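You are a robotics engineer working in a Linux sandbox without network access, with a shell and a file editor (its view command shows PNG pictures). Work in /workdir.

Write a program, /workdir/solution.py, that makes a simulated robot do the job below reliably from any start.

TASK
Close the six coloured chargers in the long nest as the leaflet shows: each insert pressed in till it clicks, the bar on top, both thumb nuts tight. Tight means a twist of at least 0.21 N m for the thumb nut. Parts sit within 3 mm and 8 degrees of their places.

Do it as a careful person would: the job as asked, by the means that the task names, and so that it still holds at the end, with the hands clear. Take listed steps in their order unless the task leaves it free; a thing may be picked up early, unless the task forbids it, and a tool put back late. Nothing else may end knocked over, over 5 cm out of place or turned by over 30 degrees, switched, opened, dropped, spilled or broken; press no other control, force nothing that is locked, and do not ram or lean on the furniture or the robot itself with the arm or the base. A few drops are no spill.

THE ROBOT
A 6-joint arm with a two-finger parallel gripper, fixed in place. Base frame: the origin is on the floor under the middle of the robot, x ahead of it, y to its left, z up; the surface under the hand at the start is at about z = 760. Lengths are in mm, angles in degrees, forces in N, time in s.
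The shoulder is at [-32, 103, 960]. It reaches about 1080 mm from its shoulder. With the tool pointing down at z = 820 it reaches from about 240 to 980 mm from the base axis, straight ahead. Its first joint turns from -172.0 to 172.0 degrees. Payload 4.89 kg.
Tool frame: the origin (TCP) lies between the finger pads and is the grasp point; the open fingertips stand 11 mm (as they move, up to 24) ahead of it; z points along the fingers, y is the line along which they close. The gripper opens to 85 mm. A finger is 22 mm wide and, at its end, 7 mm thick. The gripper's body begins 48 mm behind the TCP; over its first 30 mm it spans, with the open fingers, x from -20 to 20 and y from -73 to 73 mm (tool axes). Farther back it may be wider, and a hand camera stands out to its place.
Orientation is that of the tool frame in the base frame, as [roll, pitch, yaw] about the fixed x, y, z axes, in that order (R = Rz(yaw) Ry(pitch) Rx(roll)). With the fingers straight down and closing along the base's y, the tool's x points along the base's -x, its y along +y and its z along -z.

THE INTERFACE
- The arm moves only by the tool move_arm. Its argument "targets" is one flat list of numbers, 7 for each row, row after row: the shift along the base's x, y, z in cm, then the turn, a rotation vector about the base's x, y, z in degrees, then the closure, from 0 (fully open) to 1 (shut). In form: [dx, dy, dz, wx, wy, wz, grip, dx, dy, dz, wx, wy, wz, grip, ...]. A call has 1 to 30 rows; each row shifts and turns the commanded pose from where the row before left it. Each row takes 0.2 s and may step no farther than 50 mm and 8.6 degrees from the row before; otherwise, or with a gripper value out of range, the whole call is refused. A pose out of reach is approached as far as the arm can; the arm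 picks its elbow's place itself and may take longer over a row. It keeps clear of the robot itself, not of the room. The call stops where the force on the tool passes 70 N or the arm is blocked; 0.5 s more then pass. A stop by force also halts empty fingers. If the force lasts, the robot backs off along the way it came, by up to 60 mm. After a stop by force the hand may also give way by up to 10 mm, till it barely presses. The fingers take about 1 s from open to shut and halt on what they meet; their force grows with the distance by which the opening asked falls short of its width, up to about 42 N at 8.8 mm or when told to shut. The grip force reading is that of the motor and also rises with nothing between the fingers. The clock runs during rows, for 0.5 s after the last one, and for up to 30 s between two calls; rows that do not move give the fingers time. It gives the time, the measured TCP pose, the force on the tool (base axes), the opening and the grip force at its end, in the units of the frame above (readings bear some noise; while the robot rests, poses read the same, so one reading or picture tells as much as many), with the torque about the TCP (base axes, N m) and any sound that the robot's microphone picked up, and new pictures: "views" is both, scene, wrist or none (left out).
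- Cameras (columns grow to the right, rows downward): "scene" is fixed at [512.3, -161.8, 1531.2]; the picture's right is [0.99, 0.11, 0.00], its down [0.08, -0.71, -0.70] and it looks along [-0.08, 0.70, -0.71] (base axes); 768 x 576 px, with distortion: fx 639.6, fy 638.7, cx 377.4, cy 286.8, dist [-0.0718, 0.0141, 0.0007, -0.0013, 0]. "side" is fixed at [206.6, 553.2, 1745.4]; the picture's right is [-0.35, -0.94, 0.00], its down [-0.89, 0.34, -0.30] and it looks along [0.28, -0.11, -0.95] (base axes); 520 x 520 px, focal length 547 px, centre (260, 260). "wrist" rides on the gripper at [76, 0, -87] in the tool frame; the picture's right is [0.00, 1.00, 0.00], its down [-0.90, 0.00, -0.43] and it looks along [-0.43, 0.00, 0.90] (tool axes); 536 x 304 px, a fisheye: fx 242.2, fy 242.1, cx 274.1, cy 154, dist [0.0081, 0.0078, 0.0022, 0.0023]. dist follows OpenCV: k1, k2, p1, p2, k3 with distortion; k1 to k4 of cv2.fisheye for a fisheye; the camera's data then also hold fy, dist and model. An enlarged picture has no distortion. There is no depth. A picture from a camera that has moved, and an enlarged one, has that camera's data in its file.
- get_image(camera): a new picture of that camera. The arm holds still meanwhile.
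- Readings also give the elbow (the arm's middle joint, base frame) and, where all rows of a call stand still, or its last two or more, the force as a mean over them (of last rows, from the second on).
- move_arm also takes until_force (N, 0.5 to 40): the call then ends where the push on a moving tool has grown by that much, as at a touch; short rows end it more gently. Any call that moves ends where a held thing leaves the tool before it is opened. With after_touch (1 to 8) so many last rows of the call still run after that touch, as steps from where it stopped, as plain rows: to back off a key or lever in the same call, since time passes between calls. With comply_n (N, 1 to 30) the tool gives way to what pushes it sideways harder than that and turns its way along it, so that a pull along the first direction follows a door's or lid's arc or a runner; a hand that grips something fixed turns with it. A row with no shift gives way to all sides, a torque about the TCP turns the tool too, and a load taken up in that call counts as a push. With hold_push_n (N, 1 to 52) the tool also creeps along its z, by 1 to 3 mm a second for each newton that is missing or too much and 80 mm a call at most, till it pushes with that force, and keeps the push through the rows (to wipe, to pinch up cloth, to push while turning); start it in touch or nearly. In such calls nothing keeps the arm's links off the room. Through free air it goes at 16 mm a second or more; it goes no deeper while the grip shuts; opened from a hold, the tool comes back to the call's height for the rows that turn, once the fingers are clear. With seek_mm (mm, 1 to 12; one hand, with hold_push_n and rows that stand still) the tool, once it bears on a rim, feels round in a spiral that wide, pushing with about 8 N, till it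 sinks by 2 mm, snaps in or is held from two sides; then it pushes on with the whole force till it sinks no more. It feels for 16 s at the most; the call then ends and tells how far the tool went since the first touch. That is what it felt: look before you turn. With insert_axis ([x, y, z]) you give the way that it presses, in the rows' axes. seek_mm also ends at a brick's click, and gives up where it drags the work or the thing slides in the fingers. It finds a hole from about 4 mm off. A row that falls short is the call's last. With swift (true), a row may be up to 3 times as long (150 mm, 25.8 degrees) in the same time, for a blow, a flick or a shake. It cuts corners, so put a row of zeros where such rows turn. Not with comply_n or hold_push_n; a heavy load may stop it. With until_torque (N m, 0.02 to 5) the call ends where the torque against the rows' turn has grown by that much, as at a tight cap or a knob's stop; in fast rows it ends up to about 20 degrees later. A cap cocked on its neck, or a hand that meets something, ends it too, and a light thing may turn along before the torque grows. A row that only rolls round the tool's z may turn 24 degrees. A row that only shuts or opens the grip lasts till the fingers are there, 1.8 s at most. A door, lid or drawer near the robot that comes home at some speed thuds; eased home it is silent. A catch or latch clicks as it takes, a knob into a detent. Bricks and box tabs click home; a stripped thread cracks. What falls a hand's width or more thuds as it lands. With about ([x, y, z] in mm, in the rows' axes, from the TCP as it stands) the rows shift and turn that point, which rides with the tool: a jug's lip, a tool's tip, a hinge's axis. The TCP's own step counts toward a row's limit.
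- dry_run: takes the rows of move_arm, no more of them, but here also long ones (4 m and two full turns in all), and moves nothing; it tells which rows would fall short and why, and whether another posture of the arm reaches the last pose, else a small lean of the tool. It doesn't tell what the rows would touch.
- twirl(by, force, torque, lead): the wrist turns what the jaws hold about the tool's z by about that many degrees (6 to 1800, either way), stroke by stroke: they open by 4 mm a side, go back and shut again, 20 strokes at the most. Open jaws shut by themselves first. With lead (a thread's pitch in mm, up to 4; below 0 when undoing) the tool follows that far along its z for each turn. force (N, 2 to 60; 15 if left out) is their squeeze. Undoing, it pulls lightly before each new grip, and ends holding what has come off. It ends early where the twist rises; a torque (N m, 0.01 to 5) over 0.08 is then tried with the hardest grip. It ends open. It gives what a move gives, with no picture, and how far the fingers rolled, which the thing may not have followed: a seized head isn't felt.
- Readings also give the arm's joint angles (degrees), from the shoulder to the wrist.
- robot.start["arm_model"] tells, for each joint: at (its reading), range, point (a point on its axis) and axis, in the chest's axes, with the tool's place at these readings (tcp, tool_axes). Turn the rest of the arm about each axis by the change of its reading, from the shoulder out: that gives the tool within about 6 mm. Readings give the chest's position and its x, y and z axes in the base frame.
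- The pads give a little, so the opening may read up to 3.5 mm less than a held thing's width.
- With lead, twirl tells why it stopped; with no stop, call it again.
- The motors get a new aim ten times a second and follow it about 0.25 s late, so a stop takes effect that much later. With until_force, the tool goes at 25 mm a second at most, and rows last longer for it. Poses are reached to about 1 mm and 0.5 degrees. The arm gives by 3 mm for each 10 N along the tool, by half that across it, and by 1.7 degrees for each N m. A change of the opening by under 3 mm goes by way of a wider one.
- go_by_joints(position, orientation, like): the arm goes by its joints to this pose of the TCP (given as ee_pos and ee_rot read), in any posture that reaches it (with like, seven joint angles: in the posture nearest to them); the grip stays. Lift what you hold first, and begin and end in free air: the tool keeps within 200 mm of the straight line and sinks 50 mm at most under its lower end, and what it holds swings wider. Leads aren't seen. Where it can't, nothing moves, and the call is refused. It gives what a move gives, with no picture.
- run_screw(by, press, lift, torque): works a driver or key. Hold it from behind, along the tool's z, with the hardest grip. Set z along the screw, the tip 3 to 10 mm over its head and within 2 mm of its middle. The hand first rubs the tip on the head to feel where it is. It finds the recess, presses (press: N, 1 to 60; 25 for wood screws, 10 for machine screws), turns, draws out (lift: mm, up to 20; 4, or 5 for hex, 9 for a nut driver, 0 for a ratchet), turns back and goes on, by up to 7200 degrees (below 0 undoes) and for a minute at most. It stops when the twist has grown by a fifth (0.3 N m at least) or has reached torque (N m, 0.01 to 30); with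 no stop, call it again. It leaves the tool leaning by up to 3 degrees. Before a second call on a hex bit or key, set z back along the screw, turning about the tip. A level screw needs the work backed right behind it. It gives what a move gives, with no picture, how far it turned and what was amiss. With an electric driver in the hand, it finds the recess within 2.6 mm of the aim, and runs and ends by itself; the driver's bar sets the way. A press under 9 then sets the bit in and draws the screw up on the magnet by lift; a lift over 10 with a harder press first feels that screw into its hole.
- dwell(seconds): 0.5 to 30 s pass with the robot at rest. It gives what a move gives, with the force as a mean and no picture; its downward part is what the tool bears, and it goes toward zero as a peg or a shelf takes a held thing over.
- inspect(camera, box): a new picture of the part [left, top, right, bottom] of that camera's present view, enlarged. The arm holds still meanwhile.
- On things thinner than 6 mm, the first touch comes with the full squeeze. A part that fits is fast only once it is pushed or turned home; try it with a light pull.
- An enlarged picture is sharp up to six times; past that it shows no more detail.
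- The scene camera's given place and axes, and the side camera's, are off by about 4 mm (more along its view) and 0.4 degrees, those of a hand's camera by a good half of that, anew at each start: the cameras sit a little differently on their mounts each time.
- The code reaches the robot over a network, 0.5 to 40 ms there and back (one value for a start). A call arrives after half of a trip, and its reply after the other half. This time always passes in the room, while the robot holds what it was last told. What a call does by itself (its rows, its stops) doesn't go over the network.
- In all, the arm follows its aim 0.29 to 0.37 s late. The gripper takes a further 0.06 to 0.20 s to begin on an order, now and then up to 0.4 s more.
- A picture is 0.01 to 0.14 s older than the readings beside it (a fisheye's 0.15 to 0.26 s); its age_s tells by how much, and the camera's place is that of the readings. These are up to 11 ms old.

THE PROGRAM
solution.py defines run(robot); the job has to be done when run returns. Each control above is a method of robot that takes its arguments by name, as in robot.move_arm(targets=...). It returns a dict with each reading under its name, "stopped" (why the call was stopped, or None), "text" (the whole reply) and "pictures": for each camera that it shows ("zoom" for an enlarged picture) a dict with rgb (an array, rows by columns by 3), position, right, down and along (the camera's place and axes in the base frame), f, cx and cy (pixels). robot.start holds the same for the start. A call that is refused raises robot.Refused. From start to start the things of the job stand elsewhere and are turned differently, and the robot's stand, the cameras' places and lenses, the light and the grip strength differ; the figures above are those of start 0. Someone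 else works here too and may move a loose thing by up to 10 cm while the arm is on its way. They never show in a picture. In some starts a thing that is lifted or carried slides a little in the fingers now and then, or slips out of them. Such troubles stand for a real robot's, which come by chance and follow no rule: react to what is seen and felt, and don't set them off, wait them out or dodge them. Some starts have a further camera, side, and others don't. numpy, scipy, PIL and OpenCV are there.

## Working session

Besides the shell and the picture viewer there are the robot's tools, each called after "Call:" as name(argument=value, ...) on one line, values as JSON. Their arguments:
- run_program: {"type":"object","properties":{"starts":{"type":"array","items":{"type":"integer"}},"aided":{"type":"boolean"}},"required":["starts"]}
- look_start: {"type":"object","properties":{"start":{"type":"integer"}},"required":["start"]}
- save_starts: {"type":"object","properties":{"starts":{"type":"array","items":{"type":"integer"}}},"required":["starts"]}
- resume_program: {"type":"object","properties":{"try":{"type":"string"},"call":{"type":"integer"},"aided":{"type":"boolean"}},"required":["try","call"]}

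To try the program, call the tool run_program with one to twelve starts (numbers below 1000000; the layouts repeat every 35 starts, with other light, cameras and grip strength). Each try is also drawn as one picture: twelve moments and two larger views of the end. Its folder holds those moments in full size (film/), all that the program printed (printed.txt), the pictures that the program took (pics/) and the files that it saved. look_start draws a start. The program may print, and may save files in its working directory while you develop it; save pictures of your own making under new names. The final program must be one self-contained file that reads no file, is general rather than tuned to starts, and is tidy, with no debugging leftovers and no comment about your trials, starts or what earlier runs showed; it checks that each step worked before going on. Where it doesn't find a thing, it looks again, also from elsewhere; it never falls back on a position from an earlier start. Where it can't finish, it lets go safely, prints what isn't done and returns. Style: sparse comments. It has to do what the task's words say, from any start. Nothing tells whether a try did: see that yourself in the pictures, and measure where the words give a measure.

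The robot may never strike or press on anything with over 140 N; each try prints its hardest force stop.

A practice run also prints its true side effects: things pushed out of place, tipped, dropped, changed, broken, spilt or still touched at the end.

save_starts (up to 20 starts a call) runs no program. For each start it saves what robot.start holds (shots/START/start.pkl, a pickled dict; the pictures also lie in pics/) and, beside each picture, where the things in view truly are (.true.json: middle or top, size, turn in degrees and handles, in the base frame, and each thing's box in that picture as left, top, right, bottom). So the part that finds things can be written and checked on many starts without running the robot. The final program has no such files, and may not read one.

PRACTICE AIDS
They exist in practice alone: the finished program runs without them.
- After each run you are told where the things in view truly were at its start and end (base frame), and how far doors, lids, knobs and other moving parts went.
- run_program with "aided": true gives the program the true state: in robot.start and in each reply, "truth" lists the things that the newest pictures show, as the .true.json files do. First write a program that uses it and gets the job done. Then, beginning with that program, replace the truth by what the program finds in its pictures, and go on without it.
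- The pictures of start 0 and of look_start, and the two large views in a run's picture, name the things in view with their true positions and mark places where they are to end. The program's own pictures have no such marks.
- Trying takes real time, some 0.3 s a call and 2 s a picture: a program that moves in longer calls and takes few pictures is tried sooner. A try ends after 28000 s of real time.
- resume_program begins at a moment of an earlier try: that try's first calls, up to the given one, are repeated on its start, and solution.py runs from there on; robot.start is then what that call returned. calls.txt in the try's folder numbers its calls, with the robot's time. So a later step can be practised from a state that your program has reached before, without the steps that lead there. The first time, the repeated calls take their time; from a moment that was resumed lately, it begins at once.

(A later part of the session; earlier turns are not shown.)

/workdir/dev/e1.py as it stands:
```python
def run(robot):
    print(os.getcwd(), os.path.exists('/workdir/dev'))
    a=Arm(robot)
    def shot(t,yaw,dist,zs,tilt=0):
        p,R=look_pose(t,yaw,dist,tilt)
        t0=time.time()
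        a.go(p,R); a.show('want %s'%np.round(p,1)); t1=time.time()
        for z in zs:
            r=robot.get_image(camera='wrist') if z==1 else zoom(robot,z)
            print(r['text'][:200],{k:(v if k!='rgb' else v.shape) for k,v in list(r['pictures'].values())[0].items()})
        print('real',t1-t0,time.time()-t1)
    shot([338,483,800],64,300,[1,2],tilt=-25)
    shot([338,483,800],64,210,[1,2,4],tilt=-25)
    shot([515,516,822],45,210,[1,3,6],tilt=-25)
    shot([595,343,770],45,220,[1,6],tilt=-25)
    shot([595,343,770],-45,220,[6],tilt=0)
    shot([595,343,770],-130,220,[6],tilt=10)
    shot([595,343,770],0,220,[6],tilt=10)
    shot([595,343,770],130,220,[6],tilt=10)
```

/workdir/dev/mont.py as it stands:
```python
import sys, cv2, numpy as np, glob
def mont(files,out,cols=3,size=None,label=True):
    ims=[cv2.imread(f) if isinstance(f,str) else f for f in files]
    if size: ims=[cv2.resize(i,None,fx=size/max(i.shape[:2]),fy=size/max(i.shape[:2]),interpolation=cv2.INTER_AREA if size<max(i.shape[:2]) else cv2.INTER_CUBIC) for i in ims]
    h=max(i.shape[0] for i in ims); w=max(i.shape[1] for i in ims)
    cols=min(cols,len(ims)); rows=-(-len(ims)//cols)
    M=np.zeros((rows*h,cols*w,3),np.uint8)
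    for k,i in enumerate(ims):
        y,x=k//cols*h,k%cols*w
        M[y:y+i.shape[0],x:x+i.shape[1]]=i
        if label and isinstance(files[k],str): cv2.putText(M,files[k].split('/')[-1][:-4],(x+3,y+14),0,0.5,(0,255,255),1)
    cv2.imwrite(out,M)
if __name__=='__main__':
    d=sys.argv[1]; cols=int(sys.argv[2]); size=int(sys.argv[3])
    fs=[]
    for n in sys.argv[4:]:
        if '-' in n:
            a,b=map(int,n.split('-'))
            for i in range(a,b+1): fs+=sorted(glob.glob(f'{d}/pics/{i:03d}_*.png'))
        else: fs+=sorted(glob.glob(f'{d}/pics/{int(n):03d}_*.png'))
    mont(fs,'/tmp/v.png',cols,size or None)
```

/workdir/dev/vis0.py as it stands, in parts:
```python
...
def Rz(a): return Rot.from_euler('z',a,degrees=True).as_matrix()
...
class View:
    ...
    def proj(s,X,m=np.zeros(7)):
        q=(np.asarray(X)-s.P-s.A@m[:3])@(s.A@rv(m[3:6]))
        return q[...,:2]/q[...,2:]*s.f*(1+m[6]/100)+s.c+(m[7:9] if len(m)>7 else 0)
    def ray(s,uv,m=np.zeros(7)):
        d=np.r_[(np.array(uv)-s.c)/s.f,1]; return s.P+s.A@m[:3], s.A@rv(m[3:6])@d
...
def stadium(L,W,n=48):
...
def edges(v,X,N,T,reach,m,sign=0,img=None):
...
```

```bash
cd /workdir; cat > /tmp/c2.py <<'EOF'
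import sys; sys.path.insert(0,'/workdir/dev')
from vis0 import *
np.set_printoptions(suppress=True,linewidth=150,precision=2)
D=pickle.load(open('/workdir/runs/004_start0/views.pkl','rb'))
xn=np.load('/tmp/x6.npy'); m=xn[11:]
def fit(V,x0,sign,reaches=(20,12,6,3,3),img=None,tag=''):
    x=np.array(x0,float)
    def model(x):
        P,N=stadium(max(x[4],x[5]+.01),x[5],48); R=Rz(x[3]); return P@R.T+x[:3],N@R.T
    for reach in reaches:
        P,N=model(x); T=np.cross([0,0,1],N); E=[edges(v,P,N,T,reach,m,sign,None if img is None else img(v)) for v in V]
        r=least_squares(lambda y:np.concatenate([np.sum((v.proj(model(y)[0][ok],m)-q[ok])*n[ok],1) for v,(q,n,ok) in zip(V,E)]),x,loss='cauchy',f_scale=reach/6,max_nfev=15); x=r.x
    print(tag,x,np.median(np.abs(r.fun)).round(2)); return x
G=lambda t:[View(d['pic']) for d in D if d['tag']==t]
for i,d in enumerate(D): print(i,d['tag'],end='; ')
print()
mx=lambda v:v.rgb.max(2)
fit(G('cas')[:3],[515,516,822,45,37,20],-1,img=mx,tag='rim out')
fit(G('cas')[:3],[515,516,822,45,34,17],1,(8,5,3,3),img=mx,tag='rim in')
fit(G('cas2'),[703,316,817,126,37,20],-1,img=mx,tag='rim out')
fit(G('ins')[:3],[626,498,809,45,35,16],-1,tag='cap')
fit(G('nut'),[665,413,801,0,30,30],-1,img=mx,tag='nut')
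fit(G('nut'),[665,413,801,0,9,9],1,(14,8,4,3),img=mx,tag='nut hole')
# hand-picked points (400 px montage coords)
import glob,json
def pic(n):
    j=json.load(open(f'/workdir/runs/004_start0/pics/{n:03d}_zoom.json')); j['rgb']=cv2.imread(f'/workdir/runs/004_start0/pics/{n:03d}_zoom.png')[:,:,::-1]; return View(j)
def tri(obs):
    A=np.zeros((3,3));b=np.zeros(3)
    for n,u,v in obs:
        o,d=pic(n).ray(np.array([u,v])*536/400,m); d/=np.linalg.norm(d); M=np.eye(3)-np.outer(d,d); A+=M;b+=M@o
    return np.linalg.solve(A,b)
loc=lambda X:(X-xn[:3])@Rz(xn[3])
S=G('stud')
t=tri([(81,255,197),(83,254,297)]); print('stud top',t,loc(t))
t2=tri([(96,208,304),(99,205,227)]); print('stud top',t2,loc(t2))
a=fit(S[:4],[*t,0,6.5,6.5],-1,(6,4,3),tag='stud top'); print(loc(a[:3]))
a=fit(S[4:],[*t2,0,6.5,6.5],-1,(6,4,3),tag='stud top'); print(loc(a[:3]))
t=tri([(96,207,255),(99,204,184)]); print('shoulder',t,loc(t))
a=fit(S[4:],[*t,0,16,16],0,(6,4,3),tag='shoulder'); print(loc(a[:3]))
t=tri([(81,110,198),(83,109,140)]); print('floor?',t,loc(t))
# ortho of pocket & trays
def ortho(v,c,yaw,half,res,z):
    g=np.arange(-half,half,res); X=np.stack(np.meshgrid(g,-g),-1)@Rz(yaw)[:2,:2].T+c[:2]; X=np.dstack([X,X[...,0]*0+z]); uv=v.proj(X,m).astype(np.float32)
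    im=cv2.remap(v.pic['rgb'],uv[...,0],uv[...,1],cv2.INTER_CUBIC)[:,:,::-1].copy()
    st=10 if half<100 else 50
    for k in np.arange(-(half//st)*st,half,st):
        p=int((k+half)/res); cv2.line(im,(p,0),(p,12),(0,0,255)); cv2.line(im,(0,p),(12,p),(0,0,255)); cv2.putText(im,'%d'%k,(p-8,24),0,.35,(0,255,255)); cv2.putText(im,'%d'%-k,(14,p+3),0,.35,(0,255,255))
    return im
T=G('tray')
cv2.imwrite('/tmp/v.png',ortho(T[1],np.array([570,540,0]),-45,260,.4,788))
EOF
python3 /tmp/c2.py
```

```text
0 grip; 1 fing; 2 grip; 3 fing; 4 grip; 5 fing; 6 grip; 7 fing; 8 grip; 9 grip; 10 nest; 11 nest; 12 nest; 13 nest; 14 nest; 15 nest; 16 nest; 17 stud; 18 stud; 19 stud; 20 stud; 21 stud; 22 stud; 23 stud; 24 stud; 25 cas; 26 ins; 27 cas; 28 ins; 29 cas; 30 ins; 31 cas; 32 ins; 33 cas2; 34 cas2; 35 cas2; 36 nut; 37 bar; 38 nut; 39 bar; 40 nut; 41 bar; 42 tray; 43 tray; 
rim out [515.16 515.99 820.77  44.83  39.3   20.51] 0.52
rim in [515.09 515.94 821.15  44.91  36.25  17.46] 0.52
rim out [703.04 315.92 815.88 125.81  39.01  20.16] 0.42
cap [626.69 497.87 807.41  44.93  37.33  16.5 ] 0.59
nut [664.74 412.75 800.06  -5.31  28.91  29.07] 0.33
nut hole [664.78 412.78 800.16   0.93   8.81   8.73] 0.35
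stud top [209.82 543.72 851.77] [-142.1    -0.17   50.65]
stud top [466.19 420.98 851.74] [142.14  -0.01  50.62]
stud top [209.85 543.84 851.97  21.41   5.59   6.05] 0.19
[-142.13   -0.05   50.86]
stud top [465.93 421.01 851.94  -9.4    5.93   5.99] 0.27
[141.9   -0.09  50.82]
shoulder [466.25 420.97 825.37] [142.2    0.01  24.25]
shoulder [466.05 421.08 827.73  12.94  15.62  15.64] 0.58
[141.97   0.02  26.61]
floor? [251.4  524.26 785.73] [-96.19   0.26 -15.38]
```

View /tmp/v.png

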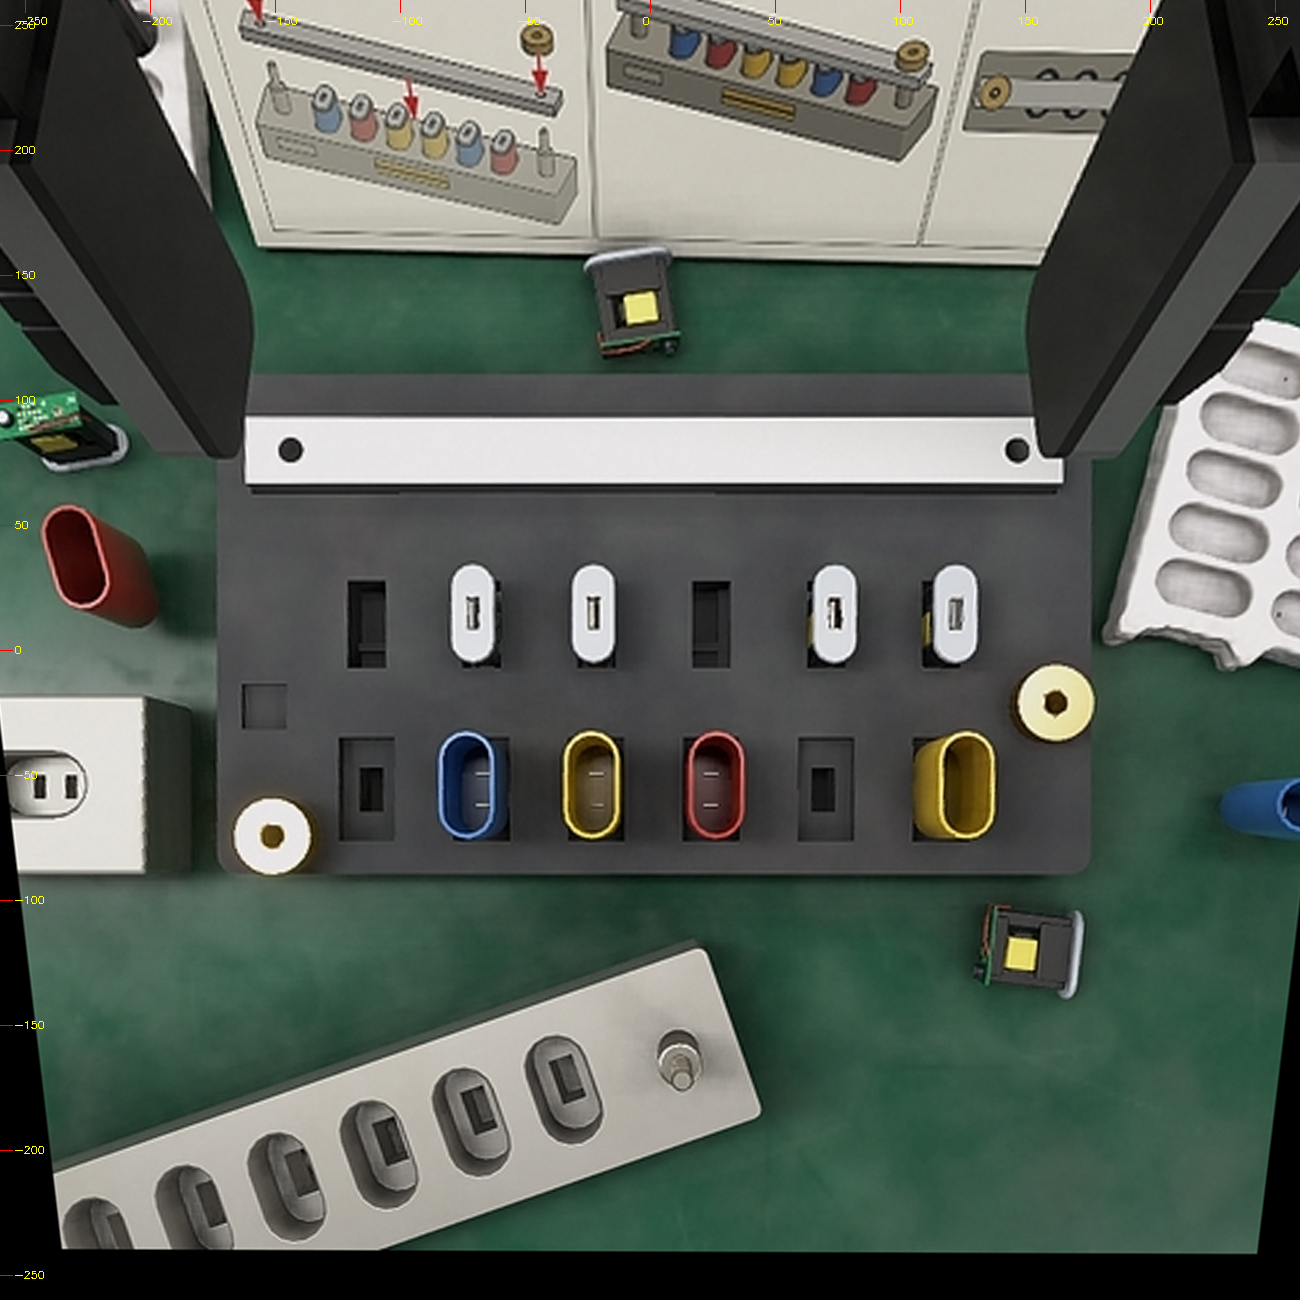

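```bash
cd /workdir; cat > dev/base.py <<'EOF'
import numpy as np, cv2, pickle, time, os
from scipy.spatial.transform import Rotation as Rot
np.set_printoptions(suppress=True,linewidth=170,precision=2)
def Rz(a): return Rot.from_euler('z',a,degrees=True).as_matrix()
def Ry(a): return Rot.from_euler('y',a,degrees=True).as_matrix()
def Rx(a): return Rot.from_euler('x',a,degrees=True).as_matrix()
DOWN=np.diag([-1.,1,-1])
def down(yaw,tilt=0): return Rz(yaw)@DOWN@Ry(tilt)
def tip(w): return 11+np.sqrt(57.5**2-(37-(85-w)/2)**2)-44
class Arm:
    def __init__(s,robot):
        s.r=robot; s.g=1-robot.start['width']/85.1 if robot.start['finger_force']<3 else 1.; s.g=float(np.clip(s.g,0,1)); s.take(robot.start); s.sync()
    def sync(s): s.cp=s.p.copy(); s.cR=s.R.copy()
    def take(s,r):
        s.last=r
        s.p=np.array(r['ee_pos'],float); s.R=Rot.from_euler('xyz',r['ee_rot'],degrees=True).as_matrix()
        return r
    def go(s,p=None,R=None,step=40,astep=8,still=0,**k):
        p=s.cp if p is None else np.array(p,float); R=s.cR if R is None else R
        d=p-s.cp; w=Rot.from_matrix(R@s.cR.T).as_rotvec(degrees=True)
        n=max(1,int(np.ceil(max(np.linalg.norm(d)/step,np.linalg.norm(w)/astep))))
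        rows=[[*(d/n/10),*(w/n),s.g]]*n+[[0]*6+[s.g]]*still
        s.cp,s.cR=p,R
        for i in range(0,len(rows),30):
            r=s.rows(rows[i:i+30],**k)
            if r['stopped']: s.sync(); break
        return r
    def fine(s,p,R=None,tol=.4,**k):
        p=np.array(p,float); s.go(p,R,**k)
        for i in range(4):
            e=p-s.p
            if np.linalg.norm(e[:2])<tol: break
            s.go(s.cp+e*.7)
    def rel(s,d,**k): return s.go(s.cp+np.array(d,float),**k)
    def width(s,w):
        s.g=float(np.clip(1-w/85,0,1)); return s.rows([[0]*6+[s.g]])
    def rows(s,rows,**k):
        return s.take(s.r.move_arm(targets=[float(x) for row in rows for x in row],**k))
    def show(s,tag=''):
        r=s.last; std=('stopped','text','time','ee_pos','ee_rot','contact_force','moment','width','finger_force','joint angles','elbow','chest position','chest axes','pictures','truth')
        print(tag,'t',r['time'],r['ee_pos'],r['ee_rot'],'F',r['contact_force'],'M',r['moment'],'w',r['width'],r['finger_force'],'stop:',r['stopped'],{k:v for k,v in r.items() if k not in std})
CAM=np.array([76,0,-87.]); 
CR=np.array([[0,1,0],[-0.9025,0,-0.4307],[-0.4307,0,0.9025]]).T
def look_pose(target,yaw,dist,tilt=0):
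    R=down(yaw,tilt); c=np.array(target)-R@CR[:,2]*dist
    return c-R@CAM,R
def zoom(robot,z,u=274,v=154):
    w=h=268/z
    return robot.inspect(camera='wrist',box=[int(u-w),int(max(0,v-h)),int(u+w),int(min(304,v+h))])
def cam_zoom(robot,X,half,cam='scene'):
    sc=robot.start['pictures'].get(cam) or robot.get_image(camera=cam)['pictures'][cam]
    d=np.array(X)-sc['position']; z=d@sc['along']; u=sc['cx']+sc['f']*(d@sc['right'])/z; v=sc['cy']+sc['f']*(d@sc['down'])/z
    h=half*sc['f']/z
    return robot.inspect(camera=cam,box=[int(u-h*4/3),int(v-h),int(u+h*4/3),int(v+h)])
def tr(r,name,near):
    T=[t for t in r['truth'] if name in t['name']]
    if not T: return None
    t=min(T,key=lambda t:np.linalg.norm(np.array(t['centre'][:2])-near[:2])); return t['name'],t['centre'],t['yaw'],t['tilt'],t['foot_top_z']
EOF
cat > dev/e3.py <<'EOF'
def run(robot):
    a=Arm(robot)
    N=np.array([338.0,482.45,801]); yn=-25.62; ex=Rz(yn)@[1,0,0]
    def snap(X,name,half=60):
        r=cam_zoom(robot,X,half); print('   ',tr(r,name,X))
    for k,(c,i) in enumerate((((482.3,548.6),(561.6,562.9)),((547.4,483.6),(626.6,497.9)))):
        P=N+ex*(k-2.5)*38
        a.go([*c,880],down(45)); a.width(34); a.fine([*c,821+24-14]); a.show('at casing')
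        a.width(0); a.show('gripped'); a.rel([0,0,60]); a.show('lifted'); a.rel([0,0,0],still=2); zoom(robot,3,274,190)
        a.go([*P[:2],900],down(yn+90)); a.fine([*P[:2],870]); a.show('over')
        a.rel([0,0,-45],until_force=8,step=3); a.show('touch'); print(a.last['text']); snap(P+[0,0,30],'casing')
        a.width(27); a.show('open'); a.rel([0,0,60]); snap(P+[0,0,30],'casing')
        a.go([*i,900],down(45)); a.width(30); a.fine([*i,808+24-6]); a.width(0); a.show('gripped ins')
        a.rel([0,0,60]); a.rel([0,0,0],still=2); zoom(robot,3,274,190); 
        a.go([*P[:2],900],down(yn+90)); a.fine([*P[:2],888]); a.show('over'); snap(P+[0,0,40],'insert')
        a.rel([0,0,-50],until_force=6,step=3); a.show('touch'); snap(P+[0,0,30],'insert')
        a.width(24); a.show('open'); a.rel([0,0,30]); snap(P+[0,0,30],'insert')
        a.width(0); a.fine([*P[:2],866]); a.rel([0,0,-20],until_force=4,step=2); a.show('touch')
        for j in range(14):
            a.rel([0,0,-1.2]); a.show('press')
            if a.last['contact_force'][2]>50 or a.last['stopped']: break
        a.rel([0,0,50]); snap(P+[0,0,30],'insert')
EOF
cat dev/base.py dev/e3.py > solution.py
```

```text
(no output)
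```

Call:
run_program(starts=[0], aided=true)

```text
start 0: the program ran to its end; ended at 133 s after 120 calls; force stops 0; side effects: none; picture: runs/005_start0/film.png
truly, at the start (base frame, mm): closing nest middle [338.0, 483.0, 806.0], turned -26.0 degrees; blue casing middle [703.0, 316.0, 788.0], turned 126.0 degrees; red casing middle [439.0, 712.0, 788.0], turned -119.0 degrees; yellow casing middle [515.0, 516.0, 793.0], turned 45.0 degrees; yellow casing middle [612.0, 419.0, 793.0], turned 45.0 degrees; blue casing middle [482.0, 549.0, 793.0], turned 45.0 degrees; red casing middle [547.0, 484.0, 793.0], turned 45.0 degrees; clamp bar middle [624.0, 593.0, 792.0], turned -45.0 degrees; power insert middle [669.0, 649.0, 767.0], turned 144.0 degrees; power insert middle [529.0, 595.0, 789.0], turned 45.0 degrees; power insert middle [561.0, 563.0, 789.0], turned 45.0 degrees; power insert middle [595.0, 343.0, 767.0], turned 38.0 degrees; power insert middle [626.0, 498.0, 789.0], turned 45.0 degrees; power insert middle [659.0, 465.0, 789.0], turned 45.0 degrees; thumb nut middle [414.0, 590.0, 796.0], turned 100.0 degrees; thumb nut middle [665.0, 413.0, 793.0], turned -45.0 degrees
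truly, at the end (base frame, mm): closing nest middle [338.0, 483.0, 806.0], turned -26.0 degrees; blue casing middle [703.0, 316.0, 788.0], turned 126.0 degrees; red casing middle [439.0, 712.0, 788.0], turned -119.0 degrees; yellow casing middle [515.0, 516.0, 793.0], turned 45.0 degrees; yellow casing middle [612.0, 419.0, 793.0], turned 45.0 degrees; blue casing middle [253.0, 525.0, 796.0], turned 65.0 degrees; red casing middle [286.0, 507.0, 796.0], turned 64.0 degrees; clamp bar middle [624.0, 593.0, 792.0], turned -45.0 degrees; power insert middle [669.0, 649.0, 767.0], turned 144.0 degrees; power insert middle [529.0, 595.0, 789.0], turned 45.0 degrees; power insert middle [253.0, 525.0, 808.0], turned 65.0 degrees; power insert middle [595.0, 343.0, 767.0], turned 38.0 degrees; power insert middle [286.0, 507.0, 808.0], turned 64.0 degrees; power insert middle [659.0, 465.0, 789.0], turned 45.0 degrees; thumb nut middle [414.0, 590.0, 796.0], turned 100.0 degrees; thumb nut middle [665.0, 413.0, 793.0], turned -45.0 degrees
 [180.0, -160.0]}
press t 120.4 [287.6, 507.5, 851.8] [179.9, -0.2, -115.8] F [0.2, -0.8, 3.5] M [-0.01, 0.0, 0.05] w 0.0 32.3 stop: None {"joints allow a turn about the tool's z of": [180.0, -160.0]}
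press t 121.3 [287.7, 507.6, 851.7] [179.9, -0.2, -115.8] F [-0.9, -1.0, 7.4] M [-0.03, 0.03, 0.03] w 0.0 31.5 stop: None {"joints allow a turn about the tool's z of": [180.0, -160.0]}
press t 122.2 [287.8, 507.7, 851.7] [179.9, -0.1, -115.8] F [-1.8, -1.0, 10.2] M [-0.07, 0.01, 0.0] w 0.0 31.9 stop: None {"joints allow a turn about the tool's z of": [180.0, -160.0]}
press t 123.2 [288.0, 507.8, 851.6] [179.9, -0.1, -115.8] F [-2.0, -2.0, 11.6] M [-0.04, 0.05, 0.03] w 0.0 32.2 stop: None {"joints allow a turn about the tool's z of": [180.0, -160.0]}
press t 124.1 [288.1, 508.0, 851.6] [180.0, -0.1, -115.8] F [-2.0, -2.1, 15.2] M [-0.07, 0.04, 0.02] w 0.0 32.2 stop: None {"joints allow a turn about the tool's z of": [180.0, -160.0]}
press t 125.0 [288.2, 508.2, 851.7] [180.0, -0.1, -115.8] F [-2.1, -2.4, 16.6] M [-0.14, 0.07, 0.03] w 0.0 32.2 stop: None {"joints allow a turn about the tool's z of": [180.0, -160.0]}
press t 125.9 [288.0, 508.5, 851.7] [-179.9, 0.0, -115.8] F [0.0, -2.0, 18.8] M [-0.13, 0.02, -0.02] w 0.0 32.0 stop: None {"joints allow a turn about the tool's z of": [180.0, -160.0]}
press t 126.9 [288.1, 508.6, 851.7] [-179.9, 0.0, -115.8] F [-1.0, -3.5, 23.0] M [-0.17, 0.02, -0.02] w 0.0 32.0 stop: None {"joints allow a turn about the tool's z of": [180.0, -160.0]}
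press t 127.8 [288.2, 508.6, 851.6] [-180.0, 0.1, -115.8] F [-1.1, -3.0, 26.4] M [-0.14, 0.07, -0.03] w 0.0 32.0 stop: None {"joints allow a turn about the tool's z of": [180.0, -160.0]}
press t 128.7 [287.9, 509.0, 851.8] [-179.8, 0.1, -115.8] F [0.7, -4.4, 29.0] M [-0.14, 0.03, 0.0] w 0.0 32.2 stop: None {"joints allow a turn about the tool's z of": [180.0, -160.0]}
press t 129.6 [288.3, 509.0, 851.8] [-179.9, 0.1, -115.8] F [-2.7, -2.6, 30.7] M [-0.16, 0.04, 0.01] w 0.0 31.9 stop: None {"joints allow a turn about the tool's z of": [180.0, -160.0]}
press t 130.5 [288.6, 509.3, 851.7] [-179.9, 0.1, -115.8] F [-2.5, -3.0, 32.6] M [-0.16, 0.11, 0.0] w 0.0 31.9 stop: None {"joints allow a turn about the tool's z of": [180.0, -160.0]}
press t 131.5 [288.4, 509.5, 851.7] [-179.9, 0.2, -115.8] F [-0.3, -2.9, 35.0] M [-0.14, 0.05, -0.02] w 0.0 32.0 stop: None {"joints allow a turn about the tool's z of": [180.0, -160.0]}
    ('power insert', [286.0, 507.0, 808.0], 64.0, 0, [788.0, 828.0])
```

```bash
cd /workdir; cat runs/005_start0/printed.txt; ls runs/005_start0/pics | grep png | tr '\n' ' '
```

```text
at casing t 4.8 [482.4, 548.8, 832.2] [180.0, 0.2, -134.9] F [-0.4, 1.0, 0.2] M [-0.01, 0.02, -0.02] w 33.6 0.1 stop: None {"joints allow a turn about the tool's z of": [170.0, -170.0]}
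gripped t 6.3 [482.4, 548.8, 831.9] [180.0, 0.2, -134.9] F [0.3, 0.8, 0.8] M [0.03, 0.02, 0.0] w 20.2 41.7 stop: None {'mean force': [-0.07, -0.06, -0.14], "joints allow a turn about the tool's z of": [170.0, -170.0]}
lifted t 7.5 [482.6, 548.9, 892.5] [180.0, 0.2, -134.9] F [-0.3, -0.5, -0.2] M [-0.02, -0.01, -0.01] w 20.2 41.4 stop: None {"joints allow a turn about the tool's z of": [170.0, -170.0]}
over t 12.6 [252.1, 523.4, 869.9] [179.7, -0.1, -115.8] F [-0.6, -0.1, 0.1] M [-0.03, 0.0, 0.0] w 20.2 41.8 stop: None {"joints allow a turn about the tool's z of": [180.0, -160.0]}
touch t 16.1 [252.7, 523.4, 834.7] [-180.0, 0.2, -115.8] F [0.4, 0.4, 1.3] M [-0.02, 0.03, 0.02] w 20.2 41.8 stop: stopped in row 15: the force on the tool changed by as much as was asked; the commanded pose now lies on the row's line, as far along as the tool got {"joints allow a turn about the tool's z of": [180.0, -160.0], 'stopped in row 15': "the force on the tool changed by as much as was asked; the commanded pose now lies on the row's line, as far along as the tool got"}
time: 16.1
ee_pos: [252.7, 523.4, 834.7]
ee_rot: [-180.0, 0.2, -115.8]
contact_force: [0.4, 0.4, 1.3]
moment: [-0.02, 0.03, 0.02]
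width: 20.2
finger_force: 41.8
joint angles: [55.9, 22.5, 0.0, 112.3, 135.0, 89.9, -8.4]
elbow: [145.4, 140.0, 1350.7]
joints allow a turn about the tool's z of: [180.0, -160.0]
chest position: [0.0, -0.0, 960.2]
chest axes: [[1.0, 0.0, 0.0], [0.0, 1.0, 0.0], [0.0, 0.0, 1.0]]
stopped in row 15: the force on the tool changed by as much as was asked; the commanded pose now lies on the row's line, as far along as the tool got
    ('blue casing', [253.0, 523.0, 797.0], 64.0, 0, [768.0, 825.0])
open t 17.2 [253.8, 523.4, 834.7] [-180.0, 0.2, -115.8] F [0.2, -0.8, 0.8] M [0.0, 0.01, 0.02] w 27.6 0.1 stop: None {'mean force': [-0.22, 0.09, 0.01], "joints allow a turn about the tool's z of": [180.0, -160.0]}
    ('blue casing', [253.0, 523.0, 796.0], 64.0, 0, [768.0, 825.0])
gripped ins t 28.8 [561.7, 562.5, 826.7] [-179.9, -0.2, -134.9] F [0.1, -0.4, -0.4] M [-0.03, -0.04, 0.01] w 16.4 41.8 stop: None {'mean force': [0.14, -0.1, 0.07], "joints allow a turn about the tool's z of": [180.0, -160.0]}
over t 38.2 [252.3, 523.9, 887.8] [179.9, -0.1, -115.5] F [0.7, -0.8, -0.3] M [0.0, 0.02, 0.05] w 16.4 41.5 stop: None {"joints allow a turn about the tool's z of": [180.0, -160.0]}
    ('power insert', [252.0, 524.0, 850.0], 64.0, 1, [830.0, 870.0])
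touch t 42.0 [252.6, 523.8, 849.0] [179.9, -0.1, -115.5] F [-0.7, 0.2, 0.3] M [0.0, -0.03, -0.01] w 16.4 42.6 stop: stopped in row 16: the force on the tool changed by as much as was asked; the commanded pose now lies on the row's line, as far along as the tool got {"joints allow a turn about the tool's z of": [180.0, -160.0], 'stopped in row 16': "the force on the tool changed by as much as was asked; the commanded pose now lies on the row's line, as far along as the tool got"}
    ('power insert', [252.0, 524.0, 811.0], 64.0, 1, [791.0, 831.0])
open t 43.3 [252.6, 522.7, 849.1] [179.9, -0.1, -115.5] F [0.3, 0.0, 0.3] M [-0.03, 0.0, 0.03] w 23.5 0.1 stop: None {'mean force': [0.04, 0.09, 0.01], "joints allow a turn about the tool's z of": [180.0, -160.0]}
    ('power insert', [253.0, 523.0, 809.0], 65.0, 0, [790.0, 829.0])
touch t 49.2 [251.8, 524.2, 852.6] [179.9, -0.1, -115.5] F [-0.5, 0.8, 1.5] M [0.01, 0.02, 0.03] w 0.0 33.7 stop: stopped in row 10: the force on the tool changed by as much as was asked; the commanded pose now lies on the row's line, as far along as the tool got {"joints allow a turn about the tool's z of": [180.0, -160.0], 'heard': 'snap', 'stopped in row 10': "the force on the tool changed by as much as was asked; the commanded pose now lies on the row's line, as far along as the tool got"}
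press t 50.1 [251.9, 523.4, 852.0] [179.9, -0.1, -115.4] F [-0.4, 0.1, 0.9] M [0.01, -0.02, 0.01] w 0.0 31.8 stop: None {"joints allow a turn about the tool's z of": [180.0, -160.0]}
press t 51.0 [251.9, 523.5, 851.9] [179.9, -0.1, -115.4] F [-0.3, -0.4, 5.2] M [-0.02, 0.05, 0.0] w 0.0 32.0 stop: None {"joints allow a turn about the tool's z of": [180.0, -160.0]}
press t 51.9 [251.9, 523.5, 851.8] [179.9, -0.1, -115.4] F [-0.8, -0.6, 7.0] M [-0.02, 0.04, -0.01] w 0.0 31.7 stop: None {"joints allow a turn about the tool's z of": [180.0, -160.0]}
press t 52.9 [252.0, 523.6, 851.8] [179.9, 0.0, -115.4] F [-1.0, -1.3, 8.9] M [-0.03, -0.02, 0.01] w 0.0 31.4 stop: None {"joints allow a turn about the tool's z of": [180.0, -160.0]}
press t 53.8 [252.1, 523.7, 851.7] [179.9, 0.0, -115.4] F [-0.1, -1.5, 11.9] M [-0.03, 0.02, 0.0] w 0.0 31.1 stop: None {"joints allow a turn about the tool's z of": [180.0, -160.0]}
press t 54.7 [252.2, 523.6, 851.7] [179.9, 0.1, -115.4] F [-2.1, -1.2, 14.0] M [-0.03, 0.07, -0.01] w 0.0 31.9 stop: None {"joints allow a turn about the tool's z of": [180.0, -160.0]}
press t 55.6 [252.3, 523.6, 851.7] [179.8, 0.1, -115.4] F [-2.1, -1.3, 16.4] M [-0.05, 0.09, 0.01] w 0.0 31.8 stop: None {"joints allow a turn about the tool's z of": [180.0, -160.0]}
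press t 56.5 [252.3, 523.7, 851.6] [179.8, 0.2, -115.4] F [-2.8, -1.4, 20.4] M [-0.06, 0.1, 0.01] w 0.0 32.1 stop: None {"joints allow a turn about the tool's z of": [180.0, -160.0]}
press t 57.5 [252.4, 523.9, 851.6] [179.8, 0.2, -115.4] F [-3.1, -1.5, 23.7] M [-0.09, 0.11, 0.05] w 0.0 31.1 stop: None {"joints allow a turn about the tool's z of": [180.0, -160.0]}
press t 58.4 [252.5, 523.9, 851.6] [179.8, 0.2, -115.4] F [-3.4, -1.6, 25.9] M [-0.08, 0.11, 0.03] w 0.0 32.0 stop: None {"joints allow a turn about the tool's z of": [180.0, -160.0]}
press t 59.3 [252.5, 524.0, 851.6] [179.8, 0.2, -115.4] F [-4.6, -2.2, 28.8] M [-0.09, 0.09, -0.01] w 0.0 31.8 stop: None {"joints allow a turn about the tool's z of": [180.0, -160.0]}
press t 60.2 [252.6, 524.2, 851.6] [179.8, 0.2, -115.4] F [-4.5, -3.3, 30.6] M [-0.17, 0.11, 0.02] w 0.0 32.2 stop: None {"joints allow a turn about the tool's z of": [180.0, -160.0]}
press t 61.1 [252.5, 524.4, 851.5] [-180.0, 0.3, -115.4] F [-2.8, -3.6, 35.3] M [-0.14, 0.06, 0.0] w 0.0 32.3 stop: None {"joints allow a turn about the tool's z of": [180.0, -160.0]}
press t 62.1 [252.5, 524.8, 851.5] [-180.0, 0.3, -115.4] F [-3.2, -3.3, 36.8] M [-0.17, 0.11, 0.02] w 0.0 31.5 stop: None {"joints allow a turn about the tool's z of": [180.0, -160.0]}
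    ('power insert', [253.0, 524.0, 808.0], 65.0, 0, [788.0, 828.0])
at casing t 71.9 [547.2, 483.1, 831.5] [-179.9, 0.1, -134.9] F [0.6, -0.2, -1.0] M [0.0, -0.01, -0.01] w 33.9 0.1 stop: None {"joints allow a turn about the tool's z of": [180.0, -160.0]}
gripped t 73.4 [547.4, 483.1, 831.3] [-179.9, 0.1, -134.9] F [0.1, -0.2, 1.0] M [0.0, 0.0, -0.03] w 20.5 41.9 stop: None {'mean force': [-0.04, -0.12, 0.04], "joints allow a turn about the tool's z of": [180.0, -160.0]}
lifted t 74.5 [547.3, 483.1, 890.1] [-179.9, 0.1, -134.9] F [-0.1, -0.4, -0.7] M [0.0, -0.02, -0.02] w 20.5 42.1 stop: None {"joints allow a turn about the tool's z of": [180.0, -160.0]}
over t 82.7 [286.5, 506.4, 870.3] [-179.8, 0.0, -115.6] F [0.3, 0.2, -0.5] M [0.01, -0.01, 0.05] w 20.5 42.3 stop: None {"joints allow a turn about the tool's z of": [180.0, -160.0]}
touch t 86.3 [285.7, 506.2, 834.3] [-179.8, 0.0, -115.6] F [0.2, 0.2, 0.5] M [0.0, 0.0, 0.01] w 20.5 42.3 stop: stopped in row 15: the force on the tool changed by as much as was asked; the commanded pose now lies on the row's line, as far along as the tool got {"joints allow a turn about the tool's z of": [180.0, -160.0], 'stopped in row 15': "the force on the tool changed by as much as was asked; the commanded pose now lies on the row's line, as far along as the tool got"}
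time: 86.3
ee_pos: [285.7, 506.2, 834.3]
ee_rot: [-179.8, 0.0, -115.6]
contact_force: [0.2, 0.2, 0.5]
moment: [0.0, 0.0, 0.01]
width: 20.5
finger_force: 42.3
joint angles: [52.0, 22.2, 0.0, 112.8, 135.0, 90.2, -12.4]
elbow: [152.5, 130.1, 1355.2]
joints allow a turn about the tool's z of: [180.0, -160.0]
chest position: [-0.1, 0.0, 960.0]
chest axes: [[1.0, 0.0, 0.0], [0.0, 1.0, 0.0], [0.0, 0.0, 1.0]]
stopped in row 15: the force on the tool changed by as much as was asked; the commanded pose now lies on the row's line, as far along as the tool got
    ('red casing', [286.0, 506.0, 797.0], 64.0, 0, [768.0, 825.0])
open t 87.6 [284.7, 506.0, 834.4] [-179.8, 0.0, -115.6] F [-0.6, -0.6, 0.3] M [0.02, -0.01, -0.03] w 27.3 0.1 stop: None {'mean force': [0.11, -0.3, 0.07], "joints allow a turn about the tool's z of": [180.0, -160.0]}
    ('red casing', [285.0, 506.0, 796.0], 64.0, 0, [768.0, 825.0])
gripped ins t 96.4 [627.0, 497.9, 825.8] [-179.8, -0.1, -134.9] F [0.0, -0.1, -0.2] M [-0.02, 0.01, 0.01] w 16.4 42.1 stop: None {'mean force': [0.22, -0.02, 0.08], "joints allow a turn about the tool's z of": [190.0, -160.0]}
over t 106.0 [286.2, 507.6, 888.1] [179.9, -0.4, -115.8] F [-0.1, -0.6, -0.3] M [0.01, 0.03, 0.03] w 16.4 41.7 stop: None {"joints allow a turn about the tool's z of": [180.0, -160.0]}
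    ('power insert', [286.0, 507.0, 851.0], 64.0, 1, [831.0, 871.0])
touch t 109.8 [285.7, 507.7, 849.0] [179.9, -0.3, -115.8] F [-0.8, -0.4, 0.2] M [-0.01, 0.01, -0.02] w 16.4 41.9 stop: stopped in row 16: the force on the tool changed by as much as was asked; the commanded pose now lies on the row's line, as far along as the tool got {"joints allow a turn about the tool's z of": [180.0, -160.0], 'stopped in row 16': "the force on the tool changed by as much as was asked; the commanded pose now lies on the row's line, as far along as the tool got"}
    ('power insert', [285.0, 507.0, 812.0], 64.0, 1, [792.0, 832.0])
open t 111.1 [285.9, 506.4, 849.3] [179.9, -0.3, -115.8] F [-0.3, -0.1, 0.3] M [-0.03, -0.01, 0.04] w 24.0 0.1 stop: None {'mean force': [0.17, 0.12, -0.04], "joints allow a turn about the tool's z of": [180.0, -160.0]}
    ('power insert', [286.0, 506.0, 809.0], 64.0, 0, [790.0, 829.0])
touch t 118.6 [287.5, 508.4, 852.7] [179.9, -0.2, -115.8] F [-1.0, 0.4, 0.0] M [0.0, 0.03, 0.02] w 0.0 34.4 stop: stopped in row 9: the force on the tool changed by as much as was asked; the commanded pose now lies on the row's line, as far along as the tool got {"joints allow a turn about the tool's z of": [180.0, -160.0], 'heard': 'snap', 'stopped in row 9': "the force on the tool changed by as much as was asked; the commanded pose now lies on the row's line, as far along as the tool got"}
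press t 119.5 [287.4, 507.3, 852.6] [179.9, -0.2, -115.8] F [0.4, 0.6, -1.0] M [0.0, 0.02, 0.0] w 0.0 33.5 stop: None {"joints allow a turn about the tool's z of": [180.0, -160.0]}
press t 120.4 [287.6, 507.5, 851.8] [179.9, -0.2, -115.8] F [0.2, -0.8, 3.5] M [-0.01, 0.0, 0.05] w 0.0 32.3 stop: None {"joints allow a turn about the tool's z of": [180.0, -160.0]}
press t 121.3 [287.7, 507.6, 851.7] [179.9, -0.2, -115.8] F [-0.9, -1.0, 7.4] M [-0.03, 0.03, 0.03] w 0.0 31.5 stop: None {"joints allow a turn about the tool's z of": [180.0, -160.0]}
press t 122.2 [287.8, 507.7, 851.7] [179.9, -0.1, -115.8] F [-1.8, -1.0, 10.2] M [-0.07, 0.01, 0.0] w 0.0 31.9 stop: None {"joints allow a turn about the tool's z of": [180.0, -160.0]}
press t 123.2 [288.0, 507.8, 851.6] [179.9, -0.1, -115.8] F [-2.0, -2.0, 11.6] M [-0.04, 0.05, 0.03] w 0.0 32.2 stop: None {"joints allow a turn about the tool's z of": [180.0, -160.0]}
press t 124.1 [288.1, 508.0, 851.6] [180.0, -0.1, -115.8] F [-2.0, -2.1, 15.2] M [-0.07, 0.04, 0.02] w 0.0 32.2 stop: None {"joints allow a turn about the tool's z of": [180.0, -160.0]}
press t 125.0 [288.2, 508.2, 851.7] [180.0, -0.1, -115.8] F [-2.1, -2.4, 16.6] M [-0.14, 0.07, 0.03] w 0.0 32.2 stop: None {"joints allow a turn about the tool's z of": [180.0, -160.0]}
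press t 125.9 [288.0, 508.5, 851.7] [-179.9, 0.0, -115.8] F [0.0, -2.0, 18.8] M [-0.13, 0.02, -0.02] w 0.0 32.0 stop: None {"joints allow a turn about the tool's z of": [180.0, -160.0]}
press t 126.9 [288.1, 508.6, 851.7] [-179.9, 0.0, -115.8] F [-1.0, -3.5, 23.0] M [-0.17, 0.02, -0.02] w 0.0 32.0 stop: None {"joints allow a turn about the tool's z of": [180.0, -160.0]}
press t 127.8 [288.2, 508.6, 851.6] [-180.0, 0.1, -115.8] F [-1.1, -3.0, 26.4] M [-0.14, 0.07, -0.03] w 0.0 32.0 stop: None {"joints allow a turn about the tool's z of": [180.0, -160.0]}
press t 128.7 [287.9, 509.0, 851.8] [-179.8, 0.1, -115.8] F [0.7, -4.4, 29.0] M [-0.14, 0.03, 0.0] w 0.0 32.2 stop: None {"joints allow a turn about the tool's z of": [180.0, -160.0]}
press t 129.6 [288.3, 509.0, 851.8] [-179.9, 0.1, -115.8] F [-2.7, -2.6, 30.7] M [-0.16, 0.04, 0.01] w 0.0 31.9 stop: None {"joints allow a turn about the tool's z of": [180.0, -160.0]}
press t 130.5 [288.6, 509.3, 851.7] [-179.9, 0.1, -115.8] F [-2.5, -3.0, 32.6] M [-0.16, 0.11, 0.0] w 0.0 31.9 stop: None {"joints allow a turn about the tool's z of": [180.0, -160.0]}
press t 131.5 [288.4, 509.5, 851.7] [-179.9, 0.2, -115.8] F [-0.3, -2.9, 35.0] M [-0.14, 0.05, -0.02] w 0.0 32.0 stop: None {"joints allow a turn about the tool's z of": [180.0, -160.0]}
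    ('power insert', [286.0, 507.0, 808.0], 64.0, 0, [788.0, 828.0])
000_scene.png 000_side.png 000_wrist.png 008_zoom.png 014_zoom.png 018_zoom.png 031_zoom.png 039_zoom.png 042_zoom.png 045_zoom.png 067_zoom.png 080_zoom.png 090_zoom.png 093_zoom.png 103_zoom.png 111_zoom.png 114_zoom.png 117_zoom.png 141_zoom.png 
```

```bash
cd /workdir; python3 dev/mont.py runs/005_start0 4 400 8 31 14 39 42 45 67 141
sed -i "s/'pictures','truth')/'pictures','truth',\"joints allow a turn about the tool's z of\")/; s/'stop:',r\['stopped'\],{k:v for k,v in r.items() if k not in std}/'stop:',(r['stopped'] or '')[:60],{k:v for k,v in r.items() if k not in std and 'stopped' not in k}/" dev/base.py
cat >> dev/base.py <<'EOF'
import builtins
_log=open('log.txt','w')
def print(*a,**k): builtins.print(*a,**k,file=_log,flush=True)
EOF
cat > dev/e4.py <<'EOF'
def run(robot):
    a=Arm(robot)
    N=np.array([338.0,482.45,801]); yn=-25.62; ex=Rz(yn)@[1,0,0]
    def snap(X,name,half=60):
        r=cam_zoom(robot,X,half); print('   ',tr(r,name,X))
    B=[624,593]
    a.go([*B,880],down(-45)); a.width(44); a.fine([*B,798+24-9]); a.width(0); a.show('bar gripped')
    a.rel([0,0,100]); a.go([*N[:2],910],down(yn)); a.fine([*N[:2],885]); a.show('over'); a.rel([0,0,0],still=2); robot.get_image(camera='wrist'); snap(N+[0,0,50],'bar',170)
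    a.rel([0,0,-40],until_force=8,step=3); a.show('touch'); snap(N+[0,0,50],'bar',170)
    a.width(44); a.rel([0,0,60]); snap(N+[0,0,50],'bar',170)
    for nut,sg in (((664.8,412.8,801),1),((414,590,804),-1)):
        S=N+ex*sg*142
        a.go([*nut[:2],920],down(45)); a.width(46); a.fine([*nut[:2],nut[2]+23.5-10]); a.width(0); a.show('nut gripped')
        a.rel([0,0,90]); a.rel([0,0,0],still=2); zoom(robot,3,274,190)
        a.go([*S[:2],905],down(64)); a.fine([*S[:2],888]); a.show('over')
        a.rel([0,0,-20],until_force=4,step=2); a.show('touch'); snap(S+[0,0,50],'nut',40)
        for j in range(3):
            r=a.take(robot.twirl(by=1800 if j else 720,force=15,torque=0.3,lead=1.25)); a.show('twirl'); print(r['text'].split('1.0]]')[-1]); snap(S+[0,0,50],'nut',40)
            if 'twist' in r['text']: break
        a.sync(); a.g=1-a.last['width']/85; a.rel([0,0,50])
        snap(S+[0,0,50],'nut',40)
EOF
cat dev/base.py dev/e4.py > solution.py; tail -2 runs/005_start0/calls.txt
```

```text
119 132.6 s move_arm
120 132.6 s inspect
```

View /tmp/v.png

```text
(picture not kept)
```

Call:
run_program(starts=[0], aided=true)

```text
start 0: the program ran to its end; ended at 409 s after 64 calls; force stops 0; side effects: none; picture: runs/006_start0/film.png
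truly, at the start (base frame, mm): closing nest middle [338.0, 483.0, 806.0], turned -26.0 degrees; blue casing middle [703.0, 316.0, 788.0], turned 126.0 degrees; red casing middle [439.0, 712.0, 788.0], turned -119.0 degrees; yellow casing middle [515.0, 516.0, 793.0], turned 45.0 degrees; yellow casing middle [612.0, 419.0, 793.0], turned 45.0 degrees; blue casing middle [482.0, 549.0, 793.0], turned 45.0 degrees; red casing middle [547.0, 484.0, 793.0], turned 45.0 degrees; clamp bar middle [624.0, 593.0, 792.0], turned -45.0 degrees; power insert middle [669.0, 649.0, 767.0], turned 144.0 degrees; power insert middle [529.0, 595.0, 789.0], turned 45.0 degrees; power insert middle [561.0, 563.0, 789.0], turned 45.0 degrees; power insert middle [595.0, 343.0, 767.0], turned 38.0 degrees; power insert middle [626.0, 498.0, 789.0], turned 45.0 degrees; power insert middle [659.0, 465.0, 789.0], turned 45.0 degrees; thumb nut middle [414.0, 590.0, 796.0], turned 100.0 degrees; thumb nut middle [665.0, 413.0, 793.0], turned -45.0 degrees
truly, at the end (base frame, mm): closing nest middle [338.0, 482.0, 806.0], turned -26.0 degrees; blue casing middle [703.0, 316.0, 788.0], turned 126.0 degrees; red casing middle [439.0, 712.0, 788.0], turned -119.0 degrees; yellow casing middle [515.0, 516.0, 793.0], turned 45.0 degrees; yellow casing middle [612.0, 419.0, 793.0], turned 45.0 degrees; blue casing middle [482.0, 549.0, 793.0], turned 45.0 degrees; red casing middle [547.0, 484.0, 793.0], turned 45.0 degrees; clamp bar middle [338.0, 482.0, 835.0], turned -26.0 degrees; power insert middle [669.0, 649.0, 767.0], turned 144.0 degrees; power insert middle [529.0, 595.0, 789.0], turned 45.0 degrees; power insert middle [561.0, 563.0, 789.0], turned 45.0 degrees; power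 insert middle [595.0, 343.0, 767.0], turned 38.0 degrees; power insert middle [626.0, 498.0, 789.0], turned 45.0 degrees; power insert middle [659.0, 465.0, 789.0], turned 45.0 degrees; thumb nut middle [210.0, 544.0, 849.0], turned 94.0 degrees; thumb nut middle [466.0, 421.0, 849.0], turned -44.0 degrees
```

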